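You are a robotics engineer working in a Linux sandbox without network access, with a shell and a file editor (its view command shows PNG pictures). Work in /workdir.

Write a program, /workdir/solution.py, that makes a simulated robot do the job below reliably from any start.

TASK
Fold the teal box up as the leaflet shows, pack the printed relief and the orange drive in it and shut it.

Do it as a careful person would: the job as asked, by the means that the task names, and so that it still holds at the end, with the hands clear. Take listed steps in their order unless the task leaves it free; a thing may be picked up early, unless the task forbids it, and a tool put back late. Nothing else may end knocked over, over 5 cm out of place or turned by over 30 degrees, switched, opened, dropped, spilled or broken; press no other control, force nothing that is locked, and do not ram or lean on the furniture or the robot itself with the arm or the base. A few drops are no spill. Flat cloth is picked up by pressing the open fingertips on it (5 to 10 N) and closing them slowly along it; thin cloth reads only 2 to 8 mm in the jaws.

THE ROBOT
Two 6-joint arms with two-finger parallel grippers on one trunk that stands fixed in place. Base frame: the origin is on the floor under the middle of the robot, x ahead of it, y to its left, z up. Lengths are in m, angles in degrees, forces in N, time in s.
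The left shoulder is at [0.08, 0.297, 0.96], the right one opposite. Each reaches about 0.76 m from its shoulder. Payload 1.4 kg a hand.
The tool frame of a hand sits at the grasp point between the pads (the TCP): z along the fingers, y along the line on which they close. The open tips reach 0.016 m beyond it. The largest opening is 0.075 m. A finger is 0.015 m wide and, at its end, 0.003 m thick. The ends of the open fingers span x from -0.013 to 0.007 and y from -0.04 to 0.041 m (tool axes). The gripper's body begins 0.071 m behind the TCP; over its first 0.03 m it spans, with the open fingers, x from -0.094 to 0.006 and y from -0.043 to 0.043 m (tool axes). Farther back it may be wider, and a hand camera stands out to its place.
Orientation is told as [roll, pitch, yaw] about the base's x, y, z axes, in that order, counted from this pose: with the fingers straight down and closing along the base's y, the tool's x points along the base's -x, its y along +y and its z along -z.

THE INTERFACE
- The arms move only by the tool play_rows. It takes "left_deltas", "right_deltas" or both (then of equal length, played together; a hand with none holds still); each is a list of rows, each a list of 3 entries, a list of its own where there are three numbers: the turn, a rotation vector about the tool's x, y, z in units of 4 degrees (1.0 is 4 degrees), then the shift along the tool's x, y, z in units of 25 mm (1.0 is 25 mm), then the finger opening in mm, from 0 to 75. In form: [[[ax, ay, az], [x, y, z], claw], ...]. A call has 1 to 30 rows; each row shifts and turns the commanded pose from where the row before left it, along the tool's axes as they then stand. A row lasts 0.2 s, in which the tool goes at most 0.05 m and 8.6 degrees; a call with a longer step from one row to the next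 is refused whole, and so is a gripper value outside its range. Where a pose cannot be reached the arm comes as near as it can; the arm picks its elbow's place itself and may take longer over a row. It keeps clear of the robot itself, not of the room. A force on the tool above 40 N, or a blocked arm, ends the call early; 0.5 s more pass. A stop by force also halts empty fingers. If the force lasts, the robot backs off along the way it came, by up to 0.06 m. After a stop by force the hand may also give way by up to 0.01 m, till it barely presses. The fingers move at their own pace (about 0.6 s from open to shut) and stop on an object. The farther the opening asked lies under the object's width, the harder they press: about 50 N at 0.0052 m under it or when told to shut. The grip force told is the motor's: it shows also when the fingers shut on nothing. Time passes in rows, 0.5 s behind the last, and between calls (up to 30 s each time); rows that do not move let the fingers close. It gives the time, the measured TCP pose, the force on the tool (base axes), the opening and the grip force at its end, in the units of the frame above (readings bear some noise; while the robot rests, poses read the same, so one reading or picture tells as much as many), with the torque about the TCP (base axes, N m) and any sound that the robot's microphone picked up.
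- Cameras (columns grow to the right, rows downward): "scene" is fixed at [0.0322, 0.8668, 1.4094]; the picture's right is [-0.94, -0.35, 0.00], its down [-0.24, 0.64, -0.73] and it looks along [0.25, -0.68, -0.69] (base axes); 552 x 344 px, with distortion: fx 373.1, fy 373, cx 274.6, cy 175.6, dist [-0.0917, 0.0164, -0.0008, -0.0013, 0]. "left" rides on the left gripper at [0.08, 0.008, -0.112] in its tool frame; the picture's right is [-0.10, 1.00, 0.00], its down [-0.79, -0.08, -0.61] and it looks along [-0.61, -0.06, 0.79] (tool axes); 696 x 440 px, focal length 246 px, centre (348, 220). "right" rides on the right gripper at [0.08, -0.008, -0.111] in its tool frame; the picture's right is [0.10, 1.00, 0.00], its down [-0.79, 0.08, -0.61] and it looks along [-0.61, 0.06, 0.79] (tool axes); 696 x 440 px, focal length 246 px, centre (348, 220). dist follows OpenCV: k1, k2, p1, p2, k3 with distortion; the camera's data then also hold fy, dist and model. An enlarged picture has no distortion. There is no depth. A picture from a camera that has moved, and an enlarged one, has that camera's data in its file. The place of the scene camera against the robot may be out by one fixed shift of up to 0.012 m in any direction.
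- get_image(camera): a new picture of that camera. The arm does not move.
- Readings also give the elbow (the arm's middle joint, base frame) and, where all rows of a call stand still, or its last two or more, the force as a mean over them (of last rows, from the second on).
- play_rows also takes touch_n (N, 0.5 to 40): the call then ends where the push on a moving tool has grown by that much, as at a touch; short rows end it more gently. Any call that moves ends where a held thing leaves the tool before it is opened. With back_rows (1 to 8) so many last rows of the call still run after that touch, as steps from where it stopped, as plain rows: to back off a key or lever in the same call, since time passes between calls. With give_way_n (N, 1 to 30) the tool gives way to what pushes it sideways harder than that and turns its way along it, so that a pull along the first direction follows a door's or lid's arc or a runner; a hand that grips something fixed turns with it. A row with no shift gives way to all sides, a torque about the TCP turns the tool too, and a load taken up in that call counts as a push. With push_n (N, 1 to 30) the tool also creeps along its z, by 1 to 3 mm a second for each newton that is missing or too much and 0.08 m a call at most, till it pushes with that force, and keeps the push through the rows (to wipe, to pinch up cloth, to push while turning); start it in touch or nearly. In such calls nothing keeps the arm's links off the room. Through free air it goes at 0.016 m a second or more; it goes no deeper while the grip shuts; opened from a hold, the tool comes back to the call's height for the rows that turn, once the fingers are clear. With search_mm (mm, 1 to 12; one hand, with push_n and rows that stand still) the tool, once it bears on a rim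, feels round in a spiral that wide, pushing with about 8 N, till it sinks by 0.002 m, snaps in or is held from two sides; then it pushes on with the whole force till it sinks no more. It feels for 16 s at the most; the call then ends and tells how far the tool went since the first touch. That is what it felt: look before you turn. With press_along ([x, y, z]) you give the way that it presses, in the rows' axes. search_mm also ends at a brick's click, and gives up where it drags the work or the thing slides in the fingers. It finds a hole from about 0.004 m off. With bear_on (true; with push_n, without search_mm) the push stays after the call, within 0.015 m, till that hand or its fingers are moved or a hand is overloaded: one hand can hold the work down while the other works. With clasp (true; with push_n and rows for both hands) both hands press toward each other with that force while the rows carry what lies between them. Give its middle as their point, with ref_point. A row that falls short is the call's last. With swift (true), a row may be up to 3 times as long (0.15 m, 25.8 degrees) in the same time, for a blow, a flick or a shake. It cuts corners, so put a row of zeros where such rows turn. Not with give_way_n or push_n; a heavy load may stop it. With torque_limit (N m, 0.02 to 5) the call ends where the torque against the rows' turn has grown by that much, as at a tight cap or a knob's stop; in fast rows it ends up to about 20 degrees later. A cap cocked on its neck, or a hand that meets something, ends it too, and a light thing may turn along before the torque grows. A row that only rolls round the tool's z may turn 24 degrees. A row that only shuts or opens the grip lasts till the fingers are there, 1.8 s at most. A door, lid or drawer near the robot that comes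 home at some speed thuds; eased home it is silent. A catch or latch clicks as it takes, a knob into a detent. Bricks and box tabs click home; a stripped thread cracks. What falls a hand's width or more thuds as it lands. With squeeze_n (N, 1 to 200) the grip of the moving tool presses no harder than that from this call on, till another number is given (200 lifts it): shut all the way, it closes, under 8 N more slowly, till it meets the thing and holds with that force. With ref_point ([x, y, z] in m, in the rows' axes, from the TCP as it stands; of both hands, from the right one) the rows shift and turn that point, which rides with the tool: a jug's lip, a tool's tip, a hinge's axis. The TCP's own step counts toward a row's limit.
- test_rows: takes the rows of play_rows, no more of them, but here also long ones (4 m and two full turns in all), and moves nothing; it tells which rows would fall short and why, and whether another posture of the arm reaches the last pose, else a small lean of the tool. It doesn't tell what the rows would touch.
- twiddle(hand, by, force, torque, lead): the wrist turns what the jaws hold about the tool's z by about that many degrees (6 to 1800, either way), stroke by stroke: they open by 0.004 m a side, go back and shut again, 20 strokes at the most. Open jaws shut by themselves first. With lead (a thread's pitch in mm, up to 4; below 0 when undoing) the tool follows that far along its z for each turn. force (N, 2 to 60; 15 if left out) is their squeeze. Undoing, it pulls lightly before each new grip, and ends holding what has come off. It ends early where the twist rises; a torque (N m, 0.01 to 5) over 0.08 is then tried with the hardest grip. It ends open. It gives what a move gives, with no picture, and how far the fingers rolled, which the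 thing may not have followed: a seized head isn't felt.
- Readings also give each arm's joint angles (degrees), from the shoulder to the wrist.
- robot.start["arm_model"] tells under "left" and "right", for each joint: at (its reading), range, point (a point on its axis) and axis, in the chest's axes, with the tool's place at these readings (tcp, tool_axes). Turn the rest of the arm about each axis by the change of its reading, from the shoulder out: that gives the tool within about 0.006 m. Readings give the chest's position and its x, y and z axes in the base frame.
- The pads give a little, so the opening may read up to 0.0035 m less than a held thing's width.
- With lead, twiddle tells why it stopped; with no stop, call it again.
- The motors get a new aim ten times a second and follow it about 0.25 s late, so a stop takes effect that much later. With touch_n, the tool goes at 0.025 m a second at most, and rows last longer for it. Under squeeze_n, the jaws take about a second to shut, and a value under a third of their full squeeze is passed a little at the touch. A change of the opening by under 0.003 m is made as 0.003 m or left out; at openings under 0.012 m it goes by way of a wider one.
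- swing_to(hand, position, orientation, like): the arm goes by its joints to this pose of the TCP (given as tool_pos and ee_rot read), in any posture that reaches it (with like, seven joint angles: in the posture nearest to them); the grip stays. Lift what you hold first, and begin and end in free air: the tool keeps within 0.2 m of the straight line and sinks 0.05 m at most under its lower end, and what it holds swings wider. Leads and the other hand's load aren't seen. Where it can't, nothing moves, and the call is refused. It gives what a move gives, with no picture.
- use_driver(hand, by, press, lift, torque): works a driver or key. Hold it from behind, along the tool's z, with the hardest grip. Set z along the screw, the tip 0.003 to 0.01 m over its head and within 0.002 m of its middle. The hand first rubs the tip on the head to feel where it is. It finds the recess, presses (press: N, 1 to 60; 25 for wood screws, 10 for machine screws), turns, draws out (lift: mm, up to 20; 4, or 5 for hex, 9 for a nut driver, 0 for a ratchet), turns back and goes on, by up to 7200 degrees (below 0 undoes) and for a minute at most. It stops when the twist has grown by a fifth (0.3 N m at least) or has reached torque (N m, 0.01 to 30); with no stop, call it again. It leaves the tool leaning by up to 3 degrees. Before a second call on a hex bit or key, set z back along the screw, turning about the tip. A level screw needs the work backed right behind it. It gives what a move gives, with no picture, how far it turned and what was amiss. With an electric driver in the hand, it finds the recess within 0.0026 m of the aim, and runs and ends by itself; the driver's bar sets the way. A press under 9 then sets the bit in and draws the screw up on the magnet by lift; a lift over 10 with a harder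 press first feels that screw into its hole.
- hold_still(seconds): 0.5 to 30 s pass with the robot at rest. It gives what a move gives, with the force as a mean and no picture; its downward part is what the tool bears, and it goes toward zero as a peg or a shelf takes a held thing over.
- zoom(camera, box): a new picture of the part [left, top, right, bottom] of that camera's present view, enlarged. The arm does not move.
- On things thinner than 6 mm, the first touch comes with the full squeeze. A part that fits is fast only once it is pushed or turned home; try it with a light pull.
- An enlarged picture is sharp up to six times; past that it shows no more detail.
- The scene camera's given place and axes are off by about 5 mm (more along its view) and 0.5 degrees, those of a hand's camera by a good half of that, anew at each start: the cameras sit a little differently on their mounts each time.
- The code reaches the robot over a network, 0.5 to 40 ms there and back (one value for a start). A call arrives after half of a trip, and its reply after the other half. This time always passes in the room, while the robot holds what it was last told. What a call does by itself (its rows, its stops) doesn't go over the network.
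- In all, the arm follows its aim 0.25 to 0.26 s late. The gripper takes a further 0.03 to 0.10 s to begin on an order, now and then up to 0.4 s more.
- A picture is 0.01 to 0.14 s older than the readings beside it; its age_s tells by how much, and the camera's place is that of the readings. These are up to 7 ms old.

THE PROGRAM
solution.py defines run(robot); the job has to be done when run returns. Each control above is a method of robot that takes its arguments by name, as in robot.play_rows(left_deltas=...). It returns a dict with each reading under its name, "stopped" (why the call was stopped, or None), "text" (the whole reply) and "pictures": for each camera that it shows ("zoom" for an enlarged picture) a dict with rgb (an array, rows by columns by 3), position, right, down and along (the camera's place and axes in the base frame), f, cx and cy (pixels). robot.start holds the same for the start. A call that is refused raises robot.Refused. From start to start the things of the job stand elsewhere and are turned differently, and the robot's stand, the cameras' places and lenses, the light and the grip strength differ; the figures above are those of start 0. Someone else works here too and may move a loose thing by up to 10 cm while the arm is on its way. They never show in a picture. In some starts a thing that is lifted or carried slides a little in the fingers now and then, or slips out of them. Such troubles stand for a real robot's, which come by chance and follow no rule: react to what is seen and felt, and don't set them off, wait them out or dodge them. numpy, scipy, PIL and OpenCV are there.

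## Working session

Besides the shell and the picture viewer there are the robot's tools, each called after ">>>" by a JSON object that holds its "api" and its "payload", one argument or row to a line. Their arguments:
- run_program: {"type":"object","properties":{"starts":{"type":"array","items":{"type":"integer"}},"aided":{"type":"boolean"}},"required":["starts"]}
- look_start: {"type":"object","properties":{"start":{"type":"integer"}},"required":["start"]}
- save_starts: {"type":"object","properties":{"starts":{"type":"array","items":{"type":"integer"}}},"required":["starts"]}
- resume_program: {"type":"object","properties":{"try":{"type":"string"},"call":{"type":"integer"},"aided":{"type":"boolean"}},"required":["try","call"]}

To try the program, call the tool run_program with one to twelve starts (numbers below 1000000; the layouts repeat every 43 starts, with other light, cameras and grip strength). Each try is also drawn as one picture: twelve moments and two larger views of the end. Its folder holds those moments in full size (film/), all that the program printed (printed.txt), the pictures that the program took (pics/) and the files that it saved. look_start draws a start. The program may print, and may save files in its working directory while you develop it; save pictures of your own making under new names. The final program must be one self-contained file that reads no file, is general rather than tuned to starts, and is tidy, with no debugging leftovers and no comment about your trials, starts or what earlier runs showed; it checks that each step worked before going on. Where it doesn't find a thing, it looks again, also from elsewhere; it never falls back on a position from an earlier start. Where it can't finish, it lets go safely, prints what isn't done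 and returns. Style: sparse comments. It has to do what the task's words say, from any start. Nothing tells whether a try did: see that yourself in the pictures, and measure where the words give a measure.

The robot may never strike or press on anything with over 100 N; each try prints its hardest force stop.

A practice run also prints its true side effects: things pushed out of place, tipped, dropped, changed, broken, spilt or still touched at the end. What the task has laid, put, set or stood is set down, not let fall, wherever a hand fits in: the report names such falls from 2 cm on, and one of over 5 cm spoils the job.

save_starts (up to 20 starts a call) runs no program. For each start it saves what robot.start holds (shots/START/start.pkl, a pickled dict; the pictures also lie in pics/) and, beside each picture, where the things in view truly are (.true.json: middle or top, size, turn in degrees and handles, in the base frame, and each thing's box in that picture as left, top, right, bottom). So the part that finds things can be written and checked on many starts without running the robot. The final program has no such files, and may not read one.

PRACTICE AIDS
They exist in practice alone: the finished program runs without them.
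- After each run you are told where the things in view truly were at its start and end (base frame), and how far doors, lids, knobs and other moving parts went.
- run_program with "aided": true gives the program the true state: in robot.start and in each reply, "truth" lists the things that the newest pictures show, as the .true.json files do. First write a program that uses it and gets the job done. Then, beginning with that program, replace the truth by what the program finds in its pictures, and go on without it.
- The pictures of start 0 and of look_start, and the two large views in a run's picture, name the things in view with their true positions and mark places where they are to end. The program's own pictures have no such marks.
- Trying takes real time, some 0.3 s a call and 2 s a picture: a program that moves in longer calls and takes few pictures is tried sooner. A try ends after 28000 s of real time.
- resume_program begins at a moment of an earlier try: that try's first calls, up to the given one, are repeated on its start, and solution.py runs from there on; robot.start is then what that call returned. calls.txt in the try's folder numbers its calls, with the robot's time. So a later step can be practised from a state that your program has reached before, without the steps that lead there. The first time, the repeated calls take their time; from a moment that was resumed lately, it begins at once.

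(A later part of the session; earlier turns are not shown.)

```bash
cd /workdir; cat src/h_front.py src/i_lid.py src/j_job.py
```

```text
from g_fold import *


def combinations(**ranges):
    return [dict(zip(ranges, values)) for values in itertools.product(*ranges.values())]


def on_front(front, top, inner, r, off=0):
    """A point of the inner wall, r from its hinge, across the front crease."""
    return [0, 1.5] + 42.9 * ray(front) + 6.8 * ray(front + top) + r * ray(front + top + inner) + off * ray(front + top + inner - 90)


class Builder(Folder):
    """Raises the front wall and rolls the inner wall over the ears."""

    def front_need(self, lean=12):
        c = Crease(self, self.right, [0, -86.6], [0, -1], -1, lean)
        way = [c.tips(-45, 72, -45, 70), c.tips(-7, 10, 0, 10, (0, -20)), c.tips(-7, 80, 0, 0), c.tips(30, 130, -45, 70)]
        return self.need(c.arm, way, corners((-15, 15), (-190,), (0,)))

    def chains(self, least):
        """The shapes that the front wall may have taken, the locked one last."""
        return (combinations(front=range(least, 80, 6), top=(40, 55, 70, 85), inner=(5, 25, 45))
                + combinations(front=(90,), top=(83,), inner=(96,)))

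    def raise_front(self):
        """Bends the front wall, with the creased inner wall standing on it, until it stays half up."""
        c = Crease(self, self.left, [-12, -86.6], [0, -1], -1, room=46)
        for stroke in range(8):
            front, top = self.angle('front'), self.angle('top')
            if front > min(45 + 3 * self.setbacks, 52):
                return
            self.go(c.arm, c.tips(-30, 100, 0, 75))
            if front + top < 100:
                self.go(c.arm, c.tips(-4, 80, 0, 75), c.tips(-4, 14, 0, 75))
            self.pinch(c, 44.4, front, 96, 6, top=21 if front > 27 and stroke < 5 and not self.setbacks else 28)
            self.go(c.arm, raised(c.arm.goal, 80), c.tips(-30, 100, 0, 75))
            self.look(c.arm, combinations(front=range(0, 66, 3), top=(top - 8, top, top + 8)))
        raise Trouble('the front wall does not stay up')

    def work_to(self, c, *how, within=1.5, **more):
        """Takes the tips to a place on the box, leading the command until they arrive. The box follows the pinning hand."""
        way, pin = self.box[:3, :3] @ c.way, self.other(c.arm)
        for _ in range(4):
            self.go(c.arm, c.tips(how[0] + c.lead, *how[1:], outer=True, **more), pace=5)
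            self.box, self.pinned = pose((pin.tip()[:3, 3] - self.pinned) * [1, 1, 0]) @ self.box, pin.tip()[:3, 3]
            miss = c.where()[1, 0] - how[0]
            if abs(miss) < within:
                break
            c.lead = np.clip(c.lead - 1.2 * miss, -20, 20)

    def roll_over(self, c, r=31):
        """The outer finger stands the wall up, the inner one brings the inner wall down over the ears."""
        arm, front, curl = c.arm, self.angle('front'), self.angle('top', 'inner')

        def foot(front, height):
            return [0, 1.5] + height * ray(front) + 1.5 * ray(front - 90)

        def astride(front, height, slope):
            bend = min(slope - front, 90)
            span = foot(front, height) - on_front(front, bend, slope - front - bend, r, 1.5)
            return *foot(front, height), min(atan2(span[1], span[0]), 0), norm(span)

        c.lead, self.pinned, start = 0, self.other(arm).tip()[:3, 3], foot(front, 26) + [5, -5]
        roll, gap = (-45, 70) if curl > 90 else (-55, 75)
        self.go(arm, c.tips(*(start + 85 * ray(90 + roll)), roll, gap, outer=True), c.tips(*(start + 14 * ray(90 + roll)), roll, gap, outer=True))
        self.settle(arm, 2.5)
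        self.go(arm, c.tips(*start, roll, gap, outer=True),
                *[c.tips(*foot(a, 26), roll, gap, (a - front) / 7 * ray(a + 90), outer=True) for a in np.linspace(front, 80, 4)], pace=6, squeeze_n=35)
        self.work_to(c, *foot(86, 26), roll, gap, (-5, 0))
        self.note(c, 'up')
        if c.where()[1, 1] > 34:
            raise Trouble('the front wall does not stand up')
        for height, slope, force in ((26, min(78 + curl, 175), (-5, 0)), (24, 170, (-2, -3)), (20, 185, (0, -6)), (16, 200, (0, -7)),
                                     (13, 215, (-1, -7)), (8, 228, (-1, -6))):
            if slope >= min(78 + curl, 175):
                self.work_to(c, *astride(86, height, slope), force)
                self.note(c, slope)

    def clamp(self, c):
        """Closes the jaws low down on both walls. Rolling the hand lifts the tabs over the floor toward their slots."""
        arm = c.arm

        def low(roll, gap, shut=None, press=2):
            return c.tips(1.5 + c.lead, 3.5, roll, gap, (0, -press), outer=True, shut=shut)

        self.work_to(c, 1.5, 3, 0, 31, (0, -5), within=2.5)
        self.note(c, 'low')
        if arm.opening > 39:
            raise Trouble('the inner wall does not come down')
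        self.go(arm, *[low(0, gap, gap - 2) for gap in (27, 23, 19, 15, 12, 10)], *[low(0, 10, 0)] * 3, squeeze_n=55)
        self.note(c, 'clamp')
        for _ in range(4):
            if arm.opening > 11.5:
                self.go(arm, *[low(roll, arm.opening, 0) for roll in (-4, -8, -12, -12)])
                self.note(c, 'lift')
            if arm.opening > 11.5:
                gap = arm.opening + 3.5
                self.go(arm, *[low(roll, gap, None, 5) for roll in (-12, -12, -6, 0, 1, 1)], *[low(0, gap - 5, 0)] * 5)
                self.note(c, 'again')
        c.lead = 0
        self.go(arm, c.tips(-8, 4, 0, arm.opening), *[c.tips(-18, 6, 0, 30)] * 3, c.tips(-18, 70, 0, 30), c.tips(20, 100, -20, 52))

    def seat(self, c):
        """Presses on the wall's top, so that the tabs click into their slots."""
        self.go(c.arm, *[c.tips(-6.5, 62, 0, 0)] * 2, c.tips(-6.5, 53, 0, 0))
        self.settle(c.arm)
        self.go(c.arm, *[c.tips(-6.5, 44, 0, 0, (0, -force)) for force in (0, 4, 8, 14, 20, 20)], pace=3)
        self.note(c, 'seat')
        self.go(c.arm, c.tips(-6.5, 46, 0, 0), c.tips(-6.5, 75, 0, 0), c.tips(20, 100, -20, 52))

    def fold_front(self):
        arm = self.right
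        self.lift(arm, 120)
        self.park(arm)
        if 'front' in self.angles:
            self.travel(self.left, Crease(self, self.left, [-12, -86.6], [0, -1], -1).tips(-30, 110, 0, 75))
            self.look(self.left, self.chains(0))
        if self.angles.setdefault('front', 0) < 10:
            self.raise_flap('top', 70, 66, 145, 3)
        self.raise_front()
        lean = next((k for k in (0, 6, 12) if arm.margin(*[moved(self.box, p) for p in self.front_need(k)[1]]) > 10), 18)
        c, clicks, seated = Crease(self, arm, [0, -86.6], [0, -1], -1, lean), self.clicks, 0
        self.pin(self.left, 0, 70, 16, 18, 24, 3)
        self.travel(arm, c.tips(85, 95, -35, 52))
        self.look(arm)
        for _ in range(6):
            if self.angle('front') < 80:
                clicks = self.clicks
                self.roll_over(c)
                self.clamp(c)
                self.angles.update({'front ear+': 90, 'front ear-': 90, 'side+': 88, 'side-': 88})
            else:
                self.seat(c)
                seated += 1
            self.look(arm, self.chains(36))
            if self.angle('front') > 80:
                self.angles.update(front=89.5, top=83, inner=96)
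                if self.clicks > clicks or seated == 2:
                    self.lift(self.left, 100)
                    return
        raise Trouble('the front wall does not lock')
from h_front import *


def on_lid(back, lid, r, off=1.5):
    """A point of the lid, r from its hinge and `off` outside its middle, across the back crease."""
    return [0, 1.5] + 43 * ray(back) + r * ray(back + lid) + off * ray(back + lid - 90)


def ahead(p):
    """The same point across the front crease."""
    return np.array([-p[0] - 173.3, p[1]])


class Closer(Builder):
    """Swings the lid over and tucks its flap in."""

    def lid_needs(self):
        back, front = Crease(self, self.left, [42, 86.7], [0, 1], 1), Crease(self, self.right, [-18, -86.6], [0, -1], -1, 20)
        return (self.need(self.left, [back.tips(215, 30, -36, 0), back.tips(-116, 107, -36, 0)]),
                self.need(self.right, [front.tips(-46, 110, 2, 65), front.tips(-20, 46, 0, 25, (0, -10))]))

    def steady(self):
        """Holds the box by its front wall, leaning out of the flap's way."""
        c = Crease(self, self.right, [-18, -86.6], [0, -1], -1, 10)
        self.lift(c.arm, 100)
        self.travel(c.arm, c.tips(60, 110, -35, 52))
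        self.look(c.arm)
        self.go(c.arm, c.tips(-5, 70, -35, 0), c.tips(-5, 54, -35, 0))
        self.settle(c.arm)
        self.go(c.arm, *[c.tips(-5, 43, -35, 0, (0, -force)) for force in (0, 0, 2, 5, 10)], pace=4)
        self.note(c, 'steady')

    def raise_lid(self):
        """Lifts the lid by its flap until it stays off the table."""
        c, flap = Crease(self, self.left, [0, 86.7], [0, 1], 1), self.angle('flap')

        def grip(t, r, gap, shut=None):
            roll = t + flap - 90
            return c.tips(*(on_lid(0.85 * t, 0.15 * t, 162.8, 0) + r * ray(t + flap) - gap / 2 * ray(roll)), roll, gap, shut=shut)

        self.travel(c.arm, grip(0, 85, 26))
        self.go(c.arm, grip(0, 42, 26))
        self.settle(c.arm)
        self.go(c.arm, grip(0, 16, 26), pace=12)
        self.go(c.arm, *[grip(0, 16, 3, 0)] * 4, squeeze_n=12)
        self.note(c, 'grip')
        self.go(c.arm, *[grip(t, 16, 3, 0) for t in (5, 10, 20, 30, 40, 50, 58, 65, 50, 40, 28)], pace=19)
        self.go(c.arm, *[grip(28, 16, 30)] * 3, grip(28, 55, 30), c.tips(190, 170, -10, 30))

    def swing_lid(self):
        """Pushes the lid over from behind, until the wings are between the sides."""
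        c = Crease(self, self.left, [42, 86.7], [0, 1], 1)

        def behind(back, lid):
            return c.tips(*(on_lid(back, lid, 164, 4) - 30 * ray(max(back + lid, 59))), -36, 0)

        self.go(c.arm, c.tips(235, 150, -15, 0), c.tips(245, 70, -28, 0), c.tips(215, 30, -36, 0), behind(13, 0))
        self.go(c.arm, *[behind(*k) for k in ((22, 2), (30, 4), (42, 7), (54, 9), (66, 11), (78, 12), (90, 14), (91, 25), (91, 35))], pace=15)
        self.note(c, 'upright')
        self.go(c.arm, *[behind(91, lid) for lid in (45, 55, 63)], pace=15)
        self.note(c, 'swung')
        self.angles.update({'back': 91, 'lid': 63})

    def tuck(self):
        """The right hand takes the lid over and bends the flap in; the left one backs the box."""
        c, stop = Crease(self, self.right, [-18, -86.6], [0, -1], -1, 20), Crease(self, self.left, [-18, 86.7], [0, 1], 1)
        arm = c.arm

        def on(lid, up, roll, gap, force=0):
            return c.tips(*ahead(on_lid(90.5, lid, 141, 1.5 + up)), roll, gap, (0, -force))

        def astride(slope, flap, force=0):
            knee = on_lid(90.5, slope - 90.5, 162.8, 0)
            inner = ahead(knee - 22 * ray(slope) + 5.5 * ray(slope - 90))
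            span = ahead(knee + 22 * ray(slope + flap) + 2.5 * ray(slope + flap - 90)) - inner
            return c.tips(*inner, atan2(span[1], span[0]), norm(span), -force * ray(180 - slope))

        lid = min(self.angle('back', 'lid') - 91, 66)
        self.go(arm, on(lid, 16, -18, 65))
        self.look(arm, ('lid', 45, 80), span=20)
        self.go(arm, on(lid, 16, -18, 65), on(68, 0, -18, 65), pace=10)
        self.note(c, 'take')
        self.go(stop.arm, raised(stop.arm.goal, 15), stop.tips(45, 100, -30, 0), stop.tips(35, 30, -12, 0), stop.tips(25, 6, -12, 0))
        self.settle(stop.arm)
        self.go(stop.arm, stop.tips(6, 5, -12, 0), stop.tips(6, -3, -12, 0), *[stop.tips(6, -2, -12, 0, (0, -k)) for k in (3, 8, 15)], pace=5)
        self.note(stop, 'stop')
        self.go(arm, on(68, 2, 2, 65))
        self.look(arm, ('lid', 60, 78))
        rest = bent = min(self.angle('flap'), 70)
        self.go(arm, on(68, 2, 2, 65), astride(159, rest - 12))
        for flap, force in ((102, 4), (108, 5.5), (114, 7), (120, 8.5)):
            self.go(arm, *[astride(160, a, force * (a - rest) / (flap - rest)) for a in np.linspace(bent, flap, int((flap - bent) / 7) + 2)],
                    *[astride(slope, flap, force) for slope in (160, 163, 166, 169, 171)], squeeze_n=30)
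            self.note(c, 'tuck')
            if arm.miss()[2] < 6:
                self.go(arm, on(81, 4, -30, 40), on(82, 3, -15, 36), on(90, 2, 0, 30, 2), *[on(90, 0, 0, 30, 8)] * 3, pace=6)
                self.note(c, 'pressed')
                self.hold(8)
                break
            self.go(arm, astride(166, flap, force), astride(160, flap, force))
            bent = flap
        else:
            self.go(arm, astride(159, rest - 12), on(68, 2, 2, 65))
        self.go(stop.arm, stop.tips(8, 0, -12, 0), stop.tips(16, 5, -12, 0), stop.tips(50, 60, -12, 0), stop.tips(90, 130, -12, 0))
        self.go(arm, arm.goal, raised(arm.goal, 30), on(55, 25, -10, 65), pace=10)

    def shut(self):
        left, right = self.arms
        for _ in range(5):
            slope = self.angle('back', 'lid')
            if slope > 174:
                return
            if slope < 125:
                self.steady()
                if slope < 5:
                    self.lift(left, 100)
                    self.travel(left, self.crease('flap')[0].tips(-45, 75, 0, 75))
                    self.look(left, ('flap', 30, 100))
                    self.raise_lid()
                    self.look(left, combinations(back=range(0, 45, 3), lid=(0, 6)))
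                    if self.angle('back', 'lid') < 5:
                        self.lift(right, 100)
                        continue
                self.swing_lid()
                out = -self.box[:3, 1]
                self.go(right, right.goal, *[pose(k * out + h * Z) @ right.goal for k, h in ((10, 8), (50, 30), (60, 90))])
            self.tuck()
            self.hold(3)
            self.look(right, combinations(back=(78, 84, 89), lid=range(45, 97, 3)))
        raise Trouble('the lid does not stay shut')
from i_lid import *


class Job(Closer):

    def prepare(self):
        views = self.find_box()
        self.park(self.right)
        self.calibrate(self.left, views)
        self.park(self.left)
        self.calibrate(self.right, [])
        self.survey()

    def fold_sides(self):
        names = ['side+', 'side-', 'wing+', 'wing-']
        for k, name in enumerate(names[:2]):
            if self.angle(name) < 78:
                self.stage(*map(self.flap_need, names[k:]), self.front_need(), within=None if self.angles else 10)
                self.park(self.right)
                self.raise_flap(name, 84, 82, 138, 8, 20)

    def tuck_ears(self):
        self.stage(self.front_need(), self.flap_need('top'))
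        self.fold_ears(1, 88, 163, 4)
        self.fold_ears(-1, 80, 152, 3)

    def build_front(self):
        self.lift(self.left, 120)
        self.park(self.left)
        self.search(self.things)
        self.clear([self.box])
        self.fold_front()

    def crease_lid(self):
        self.lift(self.right, 120)
        self.park(self.right)
        for name, *how in (('wing+', 88, 87, 161, 8), ('wing-', 88, 87, 163, 8), ('flap', 48, 48, 105, 2)):
            if self.angle(name) < how[0]:
                self.stage(self.flap_need(name), self.flap_need('wing-'), self.pack_need(), *self.lid_needs())
                self.raise_flap(name, *how)

    def slots(self):
        return [self.box @ pose([u, 4, 3], rot(Z, 90)) for u in (33, -33)]

    def pack_need(self):
        return self.need(self.right, [raised(self.grip(self.slots()[0], 35), h) for h in (0, 65)])

    def packed(self, thing):
        u, v, _ = np.abs(apply(inv(self.box), apply(thing.pose, thing.corners)) - [0, 5, 0]).max(0)
        return thing.boxed() and max(u, v) < 73

    def inspect(self):
        """Looks into the box from above."""
        arm = self.left
        self.lift(arm, 130)
        self.travel(arm, self.facing(arm, apply(self.box, [0, 25, 150]), -8), 75)
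        self.look(arm)
        pic, inside = self.picture(arm), norm(Ground.GRID - self.box[:3, 3], axis=2) < 75
        for thing in self.things:
            found = thing.find(pic, arm.eye(), inside, 3)
            self.note(None, thing, found)
            if found:
                thing.pose = found[2]
            elif thing.boxed():
                thing.pose = None
        self.park(arm)
        self.search([thing for thing in self.things if thing.pose is None])

    def pack(self):
        self.stage(self.pack_need(), *self.lid_needs())
        self.inspect()
        for _ in range(12):
            loose = [thing for thing in self.things if not self.packed(thing)]
            if not loose:
                return
            thing = min(loose, key=lambda thing: (not thing.boxed(), thing.pose[0, 3]))
            if not thing.boxed():
                self.locate(thing)
            free = [Q for Q in self.slots() if thing.distance(Q, self.others(thing)) > 3]
            if thing.boxed():
                free.sort(key=lambda Q: norm((Q - thing.pose)[:3, 3]))
                if not self.carry(thing, free[:1], (30, 25, 35), 12):
                    self.pull(thing, free)
            elif not self.carry(thing, free, (30, 35, 25, 40), 58):
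                self.shift_aside(thing, [self.box])
                continue
            self.lift(self.right, 120)
            self.park(self.right)
            self.inspect()
        raise Trouble('the things are not in the box')

    def recover(self):
        """Sets down what is held, and draws both hands back."""
        for arm in self.arms[::-1]:
            try:
                arm.goal = arm.tip(arm.meant)
                if arm is self.right and self.held and arm.opening > 45:
                    self.bring(*self.held, 62)
                    self.put(self.held[0])
                self.held = None
                self.go(arm, *[aim(arm.goal, min(arm.opening + 8, 75))] * 2, arm.goal @ pose(-55 * Z), pace=12)
                self.lift(arm, 150)
                self.park(arm)
            except Trouble as trouble:
                print('While drawing back:', trouble)

    def resume(self):
        """Finds the box again after a mishap."""
        if self.ground and 'back' not in self.angles:
            try:
                self.overlook(120)
            except Trouble as trouble:
                print('While looking for the box:', trouble)

    def work(self):
        steps = [(self.prepare, 'find the box and the things'), (self.fold_sides, 'raise the sides'),
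                 (self.tuck_ears, 'fold the ears in'), (self.build_front, 'roll the front wall over'),
                 (self.crease_lid, 'raise the wings and the flap'), (self.pack, 'pack the relief and the drive'),
                 (self.shut, 'shut the lid')]
        for k, (step, _) in enumerate(steps):
            for self.setbacks in range(8):
                try:
                    if self.setbacks:
                        self.resume()
                    step()
                    break
                except Trouble as trouble:
                    print('Trouble:', trouble)
                    self.recover()
            else:
                print('Not done:', '; '.join(words for _, words in steps[k:]))
                return
        for arm in self.arms:
            self.lift(arm, 130)
            self.park(arm)
        print('The box is folded, packed and shut.')


def run(robot):
    Job(robot).work()
```

```bash
cd /workdir; cat dev.py; cat st/limit.py; cat chk.sh mall.sh; cat mock2.py | head -120
```

```text
import sys,glob,pickle,json,time
sys.path.insert(0,'/workdir/src')
import importlib,os
top=importlib.import_module(sorted(os.path.basename(f)[:-3] for f in glob.glob('/workdir/src/?_*.py'))[-1])
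globals().update({k:v for k,v in vars(top).items() if not k.startswith('__')})
np.set_printoptions(linewidth=200,suppress=True,precision=1)
import builtins
_print=builtins.print
def print(*a,**k):
    if '/runs/' in os.getcwd():
        with open('log.txt','a') as f: _print(*a,**k,file=f)
    else: _print(*a,**k)
def both(*a,**k):
    if '/runs/' in os.getcwd(): print(*a,**k)
    _print(*[str(x)[:90] for x in a],**k)
top.print=both
NM={'front wall':'front','wall top':'top','inner wall':'inner','back wall':'back','lid':'lid','lid flap':'flap','left side':'side-','right side':'side+','left front ear':'front ear-','right front ear':'front ear+','left back ear':'back ear-','right back ear':'back ear+','left lid wing':'wing-','right lid wing':'wing+'}
SH={k:(''.join(w[0] for w in k.rstrip('+-').split())+k[-1] if k[-1] in'+-' else k[:3]) for k in NM.values()}
Base=Job
class Dev(Base):
    n=0
    def __init__(s,robot):
        s.truth={};s.tr={};s.absorb(robot.start);s.mock=type(robot).__name__=='Mock';s.clock=0;super().__init__(robot)
    def absorb(s,r):
        for t in r.get('truth',[]):
            k=t['name'].replace('teal box ','');s.truth[k]=t
            if k in NM: s.tr[NM[k]]=t['now']
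    def call(s,name,**k):
        r=super().call(name,**k);s.absorb(r);s.n+=1;s.clock=r.get('clock',s.clock)
        if r.get('stopped') or 'out of reach' in r.get('text',''): print(s.n,'STOP',(r.get('stopped') or r['text'][r['text'].find('out of reach')-11:])[:200])
        if r.get('heard'): print(s.n,'SOUND',r['heard'])
        s.save()
        return r
    def trueB(s): t=s.truth['teal box'];return np.array([t['centre'][0]*1000,t['centre'][1]*1000,t['yaw']])
    def ang(s,*names): return ' '.join('%s=%.0f'%(SH[k],s.tr[k]) for k in (names or s.tr) if k in s.tr and abs(s.tr[k])>.5)
    def look(s,arm,*scans,**k):
        if s.mock: s.n+=1;return s.robot.look(s,arm,scans)
        f=super().look(arm,*scans,**k)
        names=[x for sc in scans for x in([sc[0]] if isinstance(sc,tuple) else sc[0])]
        names+=[k for k in s.tr if k not in names and abs(s.tr[k]-s.angle(k))>5]
        print(s.n,'look',arm.hand[0],f['count'],'%.2f'%f['share'],flat(s.box),flat(s.box)-s.trueB() if s.truth else '',' '.join('%s=%.0f/%.0f'%(SH[k],s.angle(k),s.tr.get(k,-1)) for k in names))
        s.save()
        return f
    def st(s,c,tag,*names):
        a=c.arm;w=c.where()
        print(s.n,tag,'in',w[0],'out',w[1],'F',a.force,'gap %.1f %.0f'%(a.opening,a.grip),s.ang(*names))
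    def note(s,c,tag,*names):
        if isinstance(tag,Thing):
            f=names[0];t=s.truth.get('printed relief' if tag.name=='relief' else 'orange drive')
            d=flat(f[2])-[t['centre'][0]*1000,t['centre'][1]*1000,t['yaw']] if f and t else np.zeros(3);d[2]=wrap(d[2],180)
            print(s.n,'spy',tag.name,f and '%.2f %.2f %s %s'%(f[0],f[1],flat(f[2]),d))
        elif c: s.st(c,tag,*s.changed())
        else: print(s.n,tag,s.ang(*s.changed()))
    def changed(s):
        last=s.__dict__.setdefault('last',{});ch=[k for k in s.tr if abs(s.tr[k]-last.get(k,0))>1.5];last.update({k:s.tr[k] for k in ch});return ch or ['none']
    def save(s):
        keep=s.__dict__.pop("changed",None)
        try: s.save0()
        finally:
            if keep: s.changed=keep
    def save0(s):
        if not s.mock: pickle.dump({k:(v if k!='views' else []) for k,v in s.__dict__.items() if k not in('robot','ground')},open('state%d.pkl'%s.n,'wb'))
        if not s.mock and getattr(s,'ground',None) and not os.path.exists('ground.pkl'): pickle.dump(s.ground,open('ground.pkl','wb'))
    def sight(s,arm,yaws,pic=None):
        if s.mock and pic is None: return dict(T=inv(s.box)@arm.eye(),H=np.eye(6)*1000,count=200,share=1)
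        f=super().sight(arm,yaws,pic);print(s.n,'sight',f and (f['count'],round(f['share'],2)));return f
    def shot(s,w=60,p=None):
        c=s.robot.start['pictures'].get('scene') if not hasattr(s,'cam0') else s.cam0
        pic=Picture(dict(c,rgb=np.zeros((8,8,3),'u1')));x,y=pic.project(pic.T,s.box[:3,3] if p is None else p)
        x=np.clip(x,w,552-w);y=np.clip(y,w*.62,344-w*.62)
        return s.call('zoom',camera='scene',box=[int(x-w),int(y-w*.62),int(x+w),int(y+w*.62)])
def traced(name):
    def f(s,*a,**k):
        print(s.n,'>>',name,*[x.name if isinstance(x,Thing) else x if isinstance(x,str) else flat(x) for x in a if isinstance(x,(Thing,str)) or getattr(x,'shape',0)==(4,4)],'t=%.0f'%s.clock);s.save()
        r=getattr(Base,name)(s,*a,**k)
        if name=='survey': print('ground',s.ground.edge,s.ground.end,[next((x for x in range(400,900,5) if s.ground.room(np.array([[x,y,TABLE]]))<=0),0) for y in (-100,20,170,360)])
        return r
    setattr(Dev,name,f)
for k in 'survey fold_sides tuck_ears build_front crease_lid pack shut recover drag pull take put raise_flap raise_front roll_over seat steady raise_lid swing_lid tuck'.split(): traced(k)
def rundir(run): return glob.glob('/workdir/runs/%03d_start%d'%run if isinstance(run,tuple) else '/workdir/runs/%03d_*'%run)[0]
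def back(robot,run,n):
    s=Dev.__new__(Dev);s.__dict__=pickle.load(open(rundir(run)+'/state%d.pkl'%n,'rb'));s.robot=robot;s.mock=type(robot).__name__=='Mock'
    g=rundir(run)+'/ground.pkl';s.ground=pickle.load(open(g,'rb')) if os.path.exists(g) else None
    s.cam0=pickle.load(open('/workdir/shots/%d/start.pkl'%(int(rundir(run).split('start')[1])%43),'rb'))['pictures']['scene'];s.cam0['rgb']=None
    if s.mock and hasattr(robot,'sync'): robot.sync(s)
    return s
def getpic(f):
    p=json.load(open(f+'.json'));p['rgb']=cv2.imread(f+'.png')[:,:,::-1].copy();return p
def balls(a):
    T=a.goal;g=a.gap/2;B=[]
    for sy in (1,-1):
        for h,r,xs in ((4,5,(0,)),(14,7,(-1,-11)),(28,8,(-2,-14,-26)),(44,11,(-5,-22,-40)),(62,14,(-8,-32,-56,-78))): B+=[(x,sy*(g+r*.6),-h,r) for x in xs]
    B+=[(x,y,-100,20) for x in (-12,-44,-76) for y in (-30,0,30)]+[(-44,0,z,36) for z in (-135,-170,-205)]+[(80,0,-128,22),(45,0,-140,12),(10,0,-150,12)]
    B=np.array(B,float);F,P,A=a.chain(a.meant)
    arm=[np.r_[P[3],50],np.r_[P[4],45]]+[np.r_[P[3]+(P[2]-P[3])*t,42] for t in (.25,.5,.75,1)]
    return np.vstack([np.c_[apply(T,B[:,:3]),B[:,3]],arm])
def apart(s):
    A,C=balls(s.left),balls(s.right);return (norm(A[:,None,:3]-C[:,:3],axis=2)-A[:,None,3]-C[:,3]).min()
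def find(robot,cands):
    if type(robot).__name__=='Mock': return back(robot,*next((c for c in cands if c[0][1]==int(sys.argv[1])),cands[0]))
    p=np.array(robot.start['left_tool_pos'])*1000;q=np.array(robot.start['right_tool_pos'])*1000
    def d(c):
        b=back(robot,*c);return norm(b.left.chain(b.left.q)[0][:3,3]-p)+norm(b.right.chain(b.right.q)[0][:3,3]-q)
    return back(robot,*min(cands,key=d))
import sys; sys.path.insert(0,'/workdir')
from dev import *
class Quit(Exception): pass
old=Dev.recover;count=[];call=Dev.call
def quit(s):
    count.append(1)
    if len(count)>4: raise Quit()
    old(s)
def timed(s,*a,**k):
    if s.clock>1900: raise Quit()
    return call(s,*a,**k)
def run(robot):
    Dev.recover=quit;Dev.call=timed
    try: Dev(robot).work()
    except Quit: both('QUIT')
python3 mock2.py ${1:-13} $2 2>&1| grep -E "Error|Refused|^time|Trouble|Stopped|line [0-9]+, in|not done" | tail -8
for s in ${@:-$(seq 0 31)}; do echo $s; done | OMP_NUM_THREADS=1 OPENBLAS_NUM_THREADS=1 xargs -P2 -I{} sh -c 'timeout 250 python3 mock2.py {} > mk/{}.txt 2>&1'
for s in ${@:-$(seq 0 31)}; do echo "$s: drag $(grep -c '>> drag' mk/$s.txt) take $(grep -c '>> take' mk/$s.txt) pull $(grep -c '>> pull' mk/$s.txt) $(grep -E 'Error|Trouble|Not done' mk/$s.txt | sort -u | cut -c1-60| tr '\n' '|') $(grep '^time' mk/$s.txt | sed 's/np.int64//g; s/[(),:{}'"'"']//g' | cut -c1-230)"; done
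from dev import *
import runpy
cur=[]
class Mock:
    class Refused(Exception): pass
    def __init__(s,st):
        s.start=pickle.load(open(f'/workdir/shots/{st}/start.pkl','rb'));T={}
        for c in ('scene','left','right'):
            for t in json.load(open(f'/workdir/shots/{st}/pics/000_{c}.true.json'))['things']: T[t['name']]=t
        s.start['truth']=list(T.values());s.A={h:Arm(s.start,h) for h in('left','right')};s.q={h:s.A[h].q for h in s.A};s.g={h:75 for h in s.A};s.t=0;s.pics=0
    def sync(s,b):
        for a in b.arms: s.q[a.hand]=a.sent.copy();s.g[a.hand]=a.gap
    def reply(s):
        r=dict(stopped=None,text='',clock=s.t,pictures={})
        for h,a in s.A.items():
            q=s.q[h]
            if cur and getattr(cur[0],h).wrench.any(): q=getattr(cur[0],h).meant
            T=a.chain(q)[0]
            r.update({h+'_tool_pos':T[:3,3]/1000,h+'_ee_rot':Rotation.from_matrix(T[:3,:3]@np.diag([-1,1,-1])).as_euler('xyz',degrees=True),h+'_joint angles':np.insert(q,2,0),h+'_wrist_force':[0,0,0],h+'_torque':[0,0,0],h+'_finger_gap':s.g[h]/1000,h+'_grip_force':0})
        return r
    def play_rows(s,**k):
        for h,a in s.A.items():
            T=a.chain(s.q[h])[0]
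            for w,d,g in k.get(h+'_deltas',[]):
                if norm(w)*4>8.6 or norm(d)>2: raise s.Refused('step')
                T=T@shift(np.r_[np.array(d)*25,np.array(w)*4]);s.g[h]=g;s.q[h]=a.inverse(T,s.q[h])[0];s.t+=.2
        s.t+=.5;return s.reply()
    def hold_still(s,seconds): s.t+=seconds;return s.reply()
    def get_image(s,camera): s.pics+=1;return dict(pictures={camera:s.start['pictures'][camera]})
    def zoom(s,camera,box): return dict(pictures={'zoom':s.start['pictures'][camera]})
    def look(s,b,arm,scans):
        s.pics+=1;f0=b.angle('front')
        for sc in scans:
            if isinstance(sc,tuple): b.angles[sc[0]]=min(max(b.angle(sc[0])*1.5+(90 if 'ear' in sc[0] else 25),sc[1]),sc[2],67 if sc[0]=='lid' else 61 if sc[0]=='flap' else 78 if sc[0]=='top' else 90)
            elif len(sc)>1: b.angles.update({k:np.percentile([o[k] for o in sc],55) for k in sc[0]})
            else: b.angles.update(sc[0])
            if not isinstance(sc,tuple):
                if 'inner' in sc[0]: b.angles.update(front=90,top=85,inner=95);b.clicks+=1
                elif 'front' in sc[0]: b.angles['front']=min(f0+20,55)
                if 'back' in sc[0] and len(sc)>40: b.angles.update(back=89,lid=91)
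        return dict(count=100,share=1,sd={k:1 for k in NM.values()})
def fake(m):
    from t8 import P
    T={t['name']:t for t in m.start['truth']};st=int(sys.argv[1])
    def find_box(s): s.box=P(T['teal box']);return [(s.left.bent(),s.sight(s.left,0))]
    def spy(s,thing,pic,eye,share=0):
        if thing.pose is None: thing.pose=P(T['printed relief' if thing.name=='relief' else 'orange drive'])
        return True
    def find(t,*a): return (1,1,t.pose) if a[2][tuple(np.int32((t.pose[:2,3]-Ground.CORNER)/5))] else None
    init=Ground.__init__
    def ground(g,views,box):
        sc=Picture(m.start['pictures']['scene']);init(g,[(sc,sc.T)],box);g.edge=min(g.edge,apply(box,np.vstack(CARD.outlines()))[:,0].min()-5);g.end=min(-350,min(T[k]['centre'][1]*1000-80 for k in('printed relief','orange drive')))
        g.field=np.where(Ground.GRID[...,0]<480,np.maximum(g.field,480-Ground.GRID[...,0]),g.field)
    slide=Dev.slide
    def sl(s,arm,path,*a): slide(s,arm,path,*a);return path[-1]@inv(path[0])
    rd=Arm.read
    def read(a,r):
        rd(a,r)
        if a.hand=='right' and abs(a.opening-40)<.01: a.opening=50
    Dev.find_box=find_box;Dev.spy=spy;Thing.find=find;Ground.__init__=ground;Dev.slide=sl;Dev.adjust=lambda s,a,v,b:b;Arm.read=read
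    pic=Picture(m.start['pictures']['left']);Dev.picture=lambda s,*a:s.views.append((pic,s.left,s.left.q)) or pic
if __name__=='__main__':
    m=Mock(int(sys.argv[1]));fake(m);lo={};cm=Arm.command;cl=Dev.call
    def call(s,*a,**k): cur[:]=[s];return cl(s,*a,**k)
    def command(a,T,gap,W):
        try: c=cm(a,T,gap,W)
        except Stopped:
            print('UNREACH',[f.name for f in __import__('traceback').extract_stack()[-6:-1]],T[:3,3],T[:3,2]*10,a.meant,a.joints(T,a.meant)[0]);raise
        if cur:
            s=cur[0];fn=next((f.name for f in __import__('traceback').extract_stack()[::-1] if f.name not in('command','go','travel','resync','<listcomp>')),'')
            def put(k,v): lo[fn+k]=min(lo.get(fn+k,(999,)),(int(v),s.n,a.hand[0],*np.int32(T[:3,3]).tolist()))
            d=apart(s);w=a.chain(c[:6])[1][3:,0].min();mg=min(*(c[:6]-a.limits[0]),*(a.limits[1]-c[:6]));miss=a.joints(T,a.meant)[1]
            if d<25: put(' apart',d)
            if w<229: put(' wrist',w)
            if mg<.5: put(' limit j%d'%np.minimum(c[:6]-a.limits[0],a.limits[1]-c[:6]).argmin(),-miss)
            elif miss>1: put(' miss',-miss)
        return c
    Arm.command=command;Dev.call=call;t0=time.time()
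    try: runpy.run_path(sys.argv[2] if len(sys.argv)>2 else 'solution.py')['run'](m)
    finally: print('time %.0f pics %d cpu %.0f'%(m.t,m.pics,time.time()-t0),lo)
```

```bash
cd /workdir; sed -i '/self.fits = fits/d' src/b_vision.py; for d in runs/104_* runs/105_*; do f=$d/log.txt; [ -f $f ] || f=$d/printed.txt; echo "== $d"; awk '/>> raise_front/{p=1} />> crease_lid/{p=0} p' $f | grep -E "look|roll_over|Trouble|SOUND| up " | sed 's/\[[^]]*\] \[[^]]*\]//' | cut -c1-150 | head -14; done 2>/dev/null | head -150
```

```text
== runs/104_start0
== runs/104_start17
371 look l 274 0.77  fro=20/22 top=86/76 inn=0/8
381 look l 269 0.82  fro=37/37 top=82/76 inn=0/8
392 look l 281 0.88  fro=51/50 top=71/66 inn=0/7
398 look r 170 0.73  top=71/66 inn=0/7
398 >> roll_over t=650
404 up in [-38.8  79.2] out [ 7.  20.1] F [ -2.1 -14.7   5.4] gap 74.9 1 fro=91 fe+=104 top=64 fe-=101
433 SOUND click, click
435 look r 184 0.63  fro=90/89 top=83/80 inn=96/99
== runs/104_start18
283 look l 275 0.75  fro=28/23 top=78/78 inn=0/7
294 look l 298 0.74  fro=36/32 top=80/79 inn=0/7
305 look l 249 0.82  fro=46/46 top=82/76 inn=0/7
312 look r 175 0.74  top=82/76 inn=0/7
312 >> roll_over t=520
318 up in [-38.9  86.7] out [ 4.6 25.5] F [-1.5 -5.7 -0.6] gap 75.1 1 fro=90 fe-=100 top=70 fe+=97
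332 SOUND click, click
334 look r 174 0.85  fro=90/89 top=83/80 inn=96/99
== runs/104_start2
299 look l 223 0.75  fro=22/20 top=79/71 inn=0/9
309 look l 294 0.82  fro=33/31 top=77/71 inn=0/9
318 look l 262 0.74  fro=42/39 top=74/71 inn=0/9
323 look r 205 0.88  inn=0/9
323 >> roll_over t=550
326 up in [-40.4  88. ] out [ 2.7 26.5] F [-1.1 -5.5  0.6] gap 75.1 0 fe-=89 fro=83 top=66 fe+=96
347 SOUND click, click
348 look r 189 0.80  fro=89/89 top=83/82 inn=96/97
== runs/104_start20
383 look l 270 0.74  fro=25/22 top=79/76 inn=0/7
392 look l 277 0.82  fro=41/37 top=78/76 inn=0/7
397 look r 133 0.96  inn=0/7
397 >> roll_over t=653
404 up in [-38.  102.9] out [ 2.  39.5] F [ 0.7  1.7 -0.8] gap 75.0 0 fe-=83 fro=37 bac=12 fe+=81
436 look r 102 0.79  fro=49/50 top=70/38 inn=45/3 s-=86/77 fe-=90/83 fe+=90/82
436 >> roll_over t=696
442 up in [-45.6  87.6] out [ 1.9 36.1] F [-0.6 -2.6 -0.9] gap 70.1 1 fe-=90 fro=86 bac=3 top=38 inn=3 fe+=89
467 look r 112 0.84  fro=50/52 top=73/38 inn=48/-1 s-=87/81 fe-=90/83 fe+=90/82
467 >> roll_over t=731
470 up in [-45.4  77.7] out [ 4.5 28.1] F [-0.3 -6.1  1.5] gap 70.4 2 fe-=95 fro=91 top=38 inn=-1 fe+=95
490 look r 118 0.81  fro=48/52 top=70/44 inn=45/1 fe-=90/83 fe+=90/82
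490 >> roll_over t=759
497 up in [-44.9  68.4] out [ 6.7 21.1] F [-2.  -9.5  3.1] gap 70.1 2 fe-=97 top=42 inn=1 fe+=96
== runs/104_start24
== runs/104_start3
282 look l 286 0.83  fro=14/20 top=83/70 inn=0/6
293 look l 298 0.80  fro=36/33 top=72/70 inn=0/6
304 look l 278 0.75  fro=49/46 top=65/64 inn=0/6
309 look r 138 0.69  inn=0/6
309 >> roll_over t=530
317 up in [-39.   84.5] out [ 5.3 24. ] F [ -0.1 -11.3   2.4] gap 75.0 0 top=61 fro=91 fe-=98 fe+=102
337 SOUND click, click
338 look r 201 0.83  fro=90/89 top=83/83 inn=96/96
== runs/104_start7
== runs/105_start0
381 look l 254 0.58  fro=18/22 top=87/73 inn=0/9
392 look l 339 0.75  fro=37/33 top=76/73 inn=0/9
404 look l 204 0.69  fro=45/49 top=83/72 fe+=90/84 inn=0/9
415 look l 240 0.73  fro=55/56 top=72/65 fe+=90/84 s-=83/77 inn=0/8
422 look r 156 0.72  fe+=90/84 top=72/65 inn=0/8
422 >> roll_over t=673
427 up in [-40.   89.9] out [ 2.5 28.1] F [-1.  -4.5  0.1] gap 75.0 1 fro=86 fe+=99 top=62 fe-=100
447 SOUND click, click
449 look r 211 0.83  fro=90/89 top=83/81 inn=96/98
== runs/105_start10
== runs/105_start11
== runs/105_start14
957 look l 242 0.86  fro=15/18 top=88/78 inn=0/5
969 look l 302 0.81  fro=34/30 top=78/79 inn=0/5
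981 look l 272 0.77  fro=44/42 top=74/72
993 look l 219 0.74  fro=58/56 top=65/63
1001 look r 89 0.83  
1001 >> roll_over t=1572
1004 up in [-38.8  84.2] out [ 4.7 23.2] F [-2.6 -6.  -0.1] gap 74.9 0 fe-=106 fro=88 top=62 fe+=104
1024 SOUND click, click
1026 look r 163 0.88  fro=88/89 top=83/82 inn=96/97
== runs/105_start16
765 look l 208 0.59  fro=26/21 top=80/80 fe+=94/88
777 look l 253 0.74  fro=43/41 top=74/73 fe+=93/88
789 look l 231 0.86  fro=58/57 top=66/65
795 look r 76 0.73  fe+=93/88
795 >> roll_over t=1319
802 up in [-39.8  98.1] out [ 1.2 35.6] F [-0.6 -1.1 -0.7] gap 74.8 1 fro=86 top=62 fe+=102 fe-=103 bac=2
Trouble: the front wall does not stand up
811 look l 245 0.85  
825 look l 246 0.84  fro=58/57 top=43/64 inn=26/3 fe+=93/88
831 look r 120 0.82  top=43/64 inn=26/3 fe+=93/88
831 >> roll_over t=1377
836 up in [-40.2  87.4] out [ 3.1 26. ] F [-1.5 -5.2 -0.7] gap 75.1 1 s-=76
867 SOUND click, click
869 look r 166 0.85  fro=89/89 top=83/82 inn=96/97
== runs/105_start18
996 look l 246 0.68  fro=22/20 top=77/78
1009 look l 304 0.73  fro=40/37 top=73/78
1020 look l 258 0.87  fro=53/53 top=69/71
1026 look r 85 0.89  
1026 >> roll_over t=1560
1032 up in [-38.4  81.6] out [ 6.  21.1] F [ -1.2 -11.5   3.4] gap 75.1 2 be+=86 fro=91 fe-=102 fe+=93
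1059 look r 154 0.83  fro=54/54 top=72/68 inn=46/51
1059 >> roll_over t=1594
1067 up in [-45.9  90.6] out [ 0.7 37.8] F [ 0.4 -0.2 -1.6] gap 70.4 0 bac=2 s-=87 s+=89 fro=63 fe-=87 top=66 fe+=93 inn=50
Trouble: the front wall does not stand up
1077 look l 253 0.83  top=71/66 inn=45/50
1088 look l 196 0.82  fro=54/53 top=71/66 inn=45/50
1094 look r 89 0.91  top=71/66
1094 >> roll_over t=1646
== runs/105_start20
827 look l 253 0.83  fro=0/-0 top=79/67 inn=0/11
840 look l 267 0.82  fro=14/20 top=85/68 inn=0/11
853 look l 280 0.75  fro=32/30 top=76/68 inn=0/11
865 look l 281 0.78  fro=39/35 top=72/68 inn=0/11
877 look l 264 0.87  fro=49/47 top=71/64 inn=0/11
884 look r 94 0.69  top=71/64 inn=0/11
884 >> roll_over t=1391
890 up in [-39.9  78.8] out [ 5.7 19.3] F [ -2.2 -12.7   4.1] gap 75.0 0 fe-=100 fro=92 top=59 fe+=100
919 look r 122 0.89  fro=52/52 top=42/11 inn=47/79 fe+=90/85
919 >> roll_over t=1432
927 up in [-36.9 102.1] out [ 1.8 37.9] F [-0.2 -1.3 -0.9] gap 75.0 0 s-=87 fe-=87 fro=63 bac=2 top=11 inn=79 s+=86 fe+=86
Trouble: the front wall does not stand up
938 look l 353 0.76  top=42/11 inn=47/79
952 look l 204 0.86  fro=46/52 top=70/11 inn=45/79
== runs/105_start23
== runs/105_start24
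398 look l 242 0.79  fro=19/20 top=82/73 inn=0/5
410 look l 280 0.76  fro=39/35 top=74/73 inn=0/5
422 look l 275 0.75  fro=49/48 top=75/72 inn=0/5
429 look r 150 0.68  inn=0/5
429 >> roll_over t=683
434 up in [-39.5  87.5] out [ 3.7 26.2] F [-2.1 -6.6  0.3] gap 75.0 0 fe-=100 fro=91 top=68 fe+=93
448 SOUND click, click
450 look r 177 0.87  fro=90/89 top=83/82 inn=96/96
== runs/105_start4
== runs/105_start7
== runs/105_start8
465 look l 197 0.53  fro=6/15 top=80/9 inn=0/68
478 look l 186 0.69  fro=14/27 top=88/9 inn=0/68
488 look l 247 0.72  fro=17/35 top=94/9 inn=0/68
500 look l 246 0.72  fro=30/41 top=85/9 inn=0/68
512 look l 251 0.67  fro=37/44 top=79/9 inn=0/68
524 look l 176 0.56  fro=45/57 top=82/9 s-=84/71 inn=0/65
Trouble: a move was cut short: stopped in row 9 (left hand): the force on the tool passed its limit at 40 N (the readings are from after the stop); th
540 look l 214 0.55  fro=45/57 top=83/9 s-=83/71 inn=0/65
551 look l 152 0.66  fro=51/57 top=70/9 inn=45/65 fe+=89/82 s-=79/71
559 look r 143 0.63  fe+=89/82 top=70/9 inn=45/65
559 >> roll_over t=855
565 up in [-45.6  89.4] out [ 1.3 37.3] F [-0.4 -3.   0.2] gap 70.1 0 s+=73 bac=4 fe+=87 fro=84 top=7 inn=63 fe-=88
Trouble: the front wall does not stand up
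574 look l 241 0.61  fe+=88/82 top=70/7 inn=45/63
```

```bash
cd /workdir; for d in 105_start18 105_start20 105_start16 105_start24 104_start17 ; do f=runs/$d/log.txt; [ -f $f ] || f=runs/$d/printed.txt; echo "== $d"; awk '/>> roll_over/{n++} (n==1 && d!="105_start16") || (n==2 && d=="105_start16")' d=$d $f | awk '{print} /look/{exit}' | cut -c1-150 | head -24; done
```

```text
== 105_start18
1026 >> roll_over t=1560
1032 up in [-38.4  81.6] out [ 6.  21.1] F [ -1.2 -11.5   3.4] gap 75.1 2 be+=86 fro=91 fe-=102 fe+=93
1034 149.93300489036844 in [-29.3  58.2] out [ 4.7 21.7] F [  0.4 -12.    3.3] gap 50.0 3 top=74 fe+=98
1038 170 in [-33.2  47.5] out [ 5.2 22.5] F [ 2.1 -6.9  6.4] gap 45.9 2 s-=90 top=88 fe+=102 inn=7
1042 185 in [-32.8  41.2] out [ 5.6 21.6] F [ 0.3 -5.8  8.4] gap 43.2 2 s-=92 s+=92 fe-=98 top=96 fe+=98 inn=11
1043 STOP stopped in row 2 (right hand): the held thing left the tool; the commanded pose is now the measured one
1047 200 in [-32.9  23.2] out [4.7 7.2] F [ 1.6 -2.3  7.1] gap 40.8 2 fe-=90 top=99 fe+=91 inn=34
1048 STOP stopped in row 2 (right hand): the held thing left the tool; the commanded pose is now the measured one
1052 215 in [-28.8  18.3] out [4.6 6.6] F [ 1.6 -4.1  8.4] gap 35.4 3 inn=43
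1053 STOP stopped in row 2 (right hand): the held thing left the tool; the commanded pose is now the measured one
1054 228 in [-25.7  17.8] out [2.7 6.5] F [-1.4 -5.9 10. ] gap 30.6 4 fe+=90 inn=49
1055 low in [-31.1 -12. ] out [ -0.5 -11.1] F [-0.4 -1.9  3.7] gap 30.6 4 inn=50
1056 clamp in [-28.7   8.8] out [-20.2   8.7] F [-0.1  0.4  2.8] gap 8.5 45 top=68 inn=112
1059 look r 154 0.83 [393.3 180.8   9.2] [-12.7   4.8   0.2] fro=54/54 top=72/68 inn=46/51
== 105_start20
884 >> roll_over t=1391
890 up in [-39.9  78.8] out [ 5.7 19.3] F [ -2.2 -12.7   4.1] gap 75.0 0 fe-=100 fro=92 top=59 fe+=100
892 STOP stopped in row 1 (right hand): the held thing left the tool; the commanded pose is now the measured one
895 149.3903014653132 in [-30.4  77.9] out [-1.2 38.6] F [ 0.8  0.6 -2.5] gap 49.0 0 s-=86 fe-=87 fro=68 top=64 s+=86 fe+=87
897 170 in [-33.1  56.4] out [ 3. 28.] F [-0.5 -0.3  2.5] gap 45.9 0 fe-=91 fro=61 top=92 fe+=91
898 185 in [-34.   53.3] out [ 2.2 29.4] F [-0.3  0.4  5.7] gap 43.4 2 s-=90 fe-=94 top=95 inn=16 s+=90 fe+=95
902 200 in [-35.2  52.3] out [-0.5 30.6] F [0.  1.9 7.6] gap 40.9 3 fro=62 top=93 inn=19
906 215 in [-34.7  51.5] out [-2.  33.2] F [-1.2 -1.3 10.8] gap 37.5 15 fro=64 top=85 inn=30
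910 228 in [-30.9  50.2] out [-2.2 32.4] F [-2.  -1.6 11.1] gap 33.8 16 top=83 inn=33
914 low in [-36.   48.5] out [-2.4 44.5] F [-3.  -2.4 15. ] gap 33.8 15 s-=92 fe-=103 fro=72 top=70 inn=48 s+=92 fe+=103
915 clamp in [-27.6  48.7] out [-12.9  46.4] F [-3.8 -0.1  9.2] gap 14.9 58 fro=88 top=-9 inn=130
916 lift in [-25.3  50.1] out [-15.4  46.5] F [-3.  -1.1 12.2] gap 10.5 58 fro=91 top=-27 inn=144
919 look r 122 0.89 [473.9 146.4  -6.2] [-1.1 -6.6 -0.2] fro=52/52 top=42/11 inn=47/79 fe+=90/85
== 105_start16
831 >> roll_over t=1377
836 up in [-40.2  87.4] out [ 3.1 26. ] F [-1.5 -5.2 -0.7] gap 75.1 1 s-=76
840 147.3765890447152 in [-27.2  73.1] out [ 2.4 34. ] F [ 0.4 -1.4 -0.6] gap 49.0 1 s+=79 fe+=99 s-=78 fe-=100
842 170 in [-32.3  55.5] out [ 4.2 27.8] F [-0.7 -0.3  0.5] gap 45.8 0 top=77 s+=83 fe+=101 s-=83 fe-=102
846 185 in [-33.3  40.4] out [ 4.2 19.1] F [-0.6 -1.7  5.3] gap 43.2 1 fro=84 top=94 inn=13 s+=92 fe+=99 s-=92 fe-=98
847 STOP stopped in row 2 (right hand): the held thing left the tool; the commanded pose is now the measured one
851 200 in [-34.6  37.7] out [ 0.8 19.7] F [0.6 0.9 7.7] gap 39.7 3 inn=19 fe+=97 fe-=92
852 STOP stopped in row 2 (right hand): the held thing left the tool; the commanded pose is now the measured one
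853 STOP stopped in row 1 (right hand): the held thing left the tool; the commanded pose is now the measured one
857 215 in [-25.9  31.8] out [ 5.1 16.6] F [-0.4  2.9  4.4] gap 34.5 2 fro=86 top=91 inn=36 s+=90 fe+=89 s-=90 fe-=89
861 228 in [-23.2  21.8] out [4.6 8.1] F [-0.4 -0.3  4.7] gap 31.0 2 fro=88 top=98 inn=43
865 low in [-29.3   3.4] out [2.6 4.5] F [-0.8 -2.9  6.8] gap 31.9 7 inn=50
866 clamp in [-21.2   3.1] out [-12.8   3.1] F [0.5 0.7 3.5] gap 8.4 42 fro=90 top=71 inn=109 s+=88 s-=88
867 SOUND click, click
869 look r 166 0.85 [371.1 158.1  -2.4] [-16.9   0.1  -0.4] fro=89/89 top=83/82 inn=96/97
== 105_start24
429 >> roll_over t=683
434 up in [-39.5  87.5] out [ 3.7 26.2] F [-2.1 -6.6  0.3] gap 75.0 0 fe-=100 fro=91 top=68 fe+=93
435 152.54153266950425 in [-30.4  62.4] out [ 3.1 26.7] F [ 0.3 -5.3  0.5] gap 49.0 2 
436 170 in [-33.2  51.4] out [ 4.3 24.5] F [-0.4 -1.4  1.2] gap 46.1 0 s-=86 top=78
440 185 in [-33.5  34.1] out [ 4.5 13.7] F [ 0.8 -1.   4. ] gap 43.2 1 s-=91 fe-=93 s+=90 fro=88 top=98 inn=15 fe+=90
442 200 in [-32.2  28.3] out [ 4.  12.2] F [ 1.5 -1.4  5.1] gap 39.7 1 inn=25
443 215 in [-28.9  22.8] out [ 3.8 10.6] F [-1.7 -4.6  9. ] gap 34.9 3 inn=35
444 STOP stopped in row 2 (right hand): the held thing left the tool; the commanded pose is now the measured one
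445 228 in [-27.1  17.8] out [0.9 5.9] F [-0.7 -3.9  4.6] gap 30.4 3 fe-=91 inn=47
446 low in [-28.    3.3] out [3.  4.5] F [-1.9 -5.1  6.6] gap 31.0 7 inn=50
447 clamp in [-9.2  4.2] out [-0.6  4.5] F [ 0.5 -1.2  2.8] gap 8.6 58 s-=89 s+=88 fro=90 top=74 inn=106
448 SOUND click, click
450 look r 177 0.87 [372.4 163.4   5. ] [-9.6 11.4  0. ] fro=90/89 top=83/82 inn=96/96
== 104_start17
398 >> roll_over t=650
404 up in [-38.8  79.2] out [ 7.  20.1] F [ -2.1 -14.7   5.4] gap 74.9 1 fro=91 fe+=104 top=64 fe-=101
408 149.27175930786376 in [-28.4  55.2] out [ 6.5 19.3] F [ -2.  -12.6   4.1] gap 50.2 4 
412 170 in [-32.4  46. ] out [ 5.9 21.9] F [-0.4 -7.8  6.1] gap 45.2 2 s+=87 top=77 s-=87 inn=14
416 185 in [-33.1  31. ] out [ 6.3 11.6] F [ 0.6 -2.2  4.4] gap 43.9 2 s+=90 fe+=92 top=98 s-=91 inn=16 fe-=92
420 200 in [-29.7  24.4] out [6.3 9.7] F [ 0.4 -4.4  7.7] gap 38.9 2 fe+=90 inn=28 fe-=90
421 STOP stopped in row 2 (right hand): the held thing left the tool; the commanded pose is now the measured one
425 215 in [-27.8  16.9] out [4.7 5.9] F [ 0.4 -3.   6.5] gap 34.3 3 inn=40
426 STOP stopped in row 2 (right hand): the held thing left the tool; the commanded pose is now the measured one
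430 228 in [-23.8  11.5] out [3.9 0.8] F [-0.5 -5.5  7. ] gap 29.7 3 inn=51
432 low in [-26.8   1.6] out [3.9 3.8] F [-1.4 -5.   5.6] gap 30.7 9 
433 SOUND click, click
433 clamp in [-12.2   3.1] out [-3.6  3.5] F [-0.9 -2.8  2.2] gap 8.6 55 s+=89 top=80 s-=89 inn=101
435 look r 184 0.63 [385.4 165.4  -4. ] [-4.6  3.4  1. ] fro=90/89 top=83/80 inn=96/99
```

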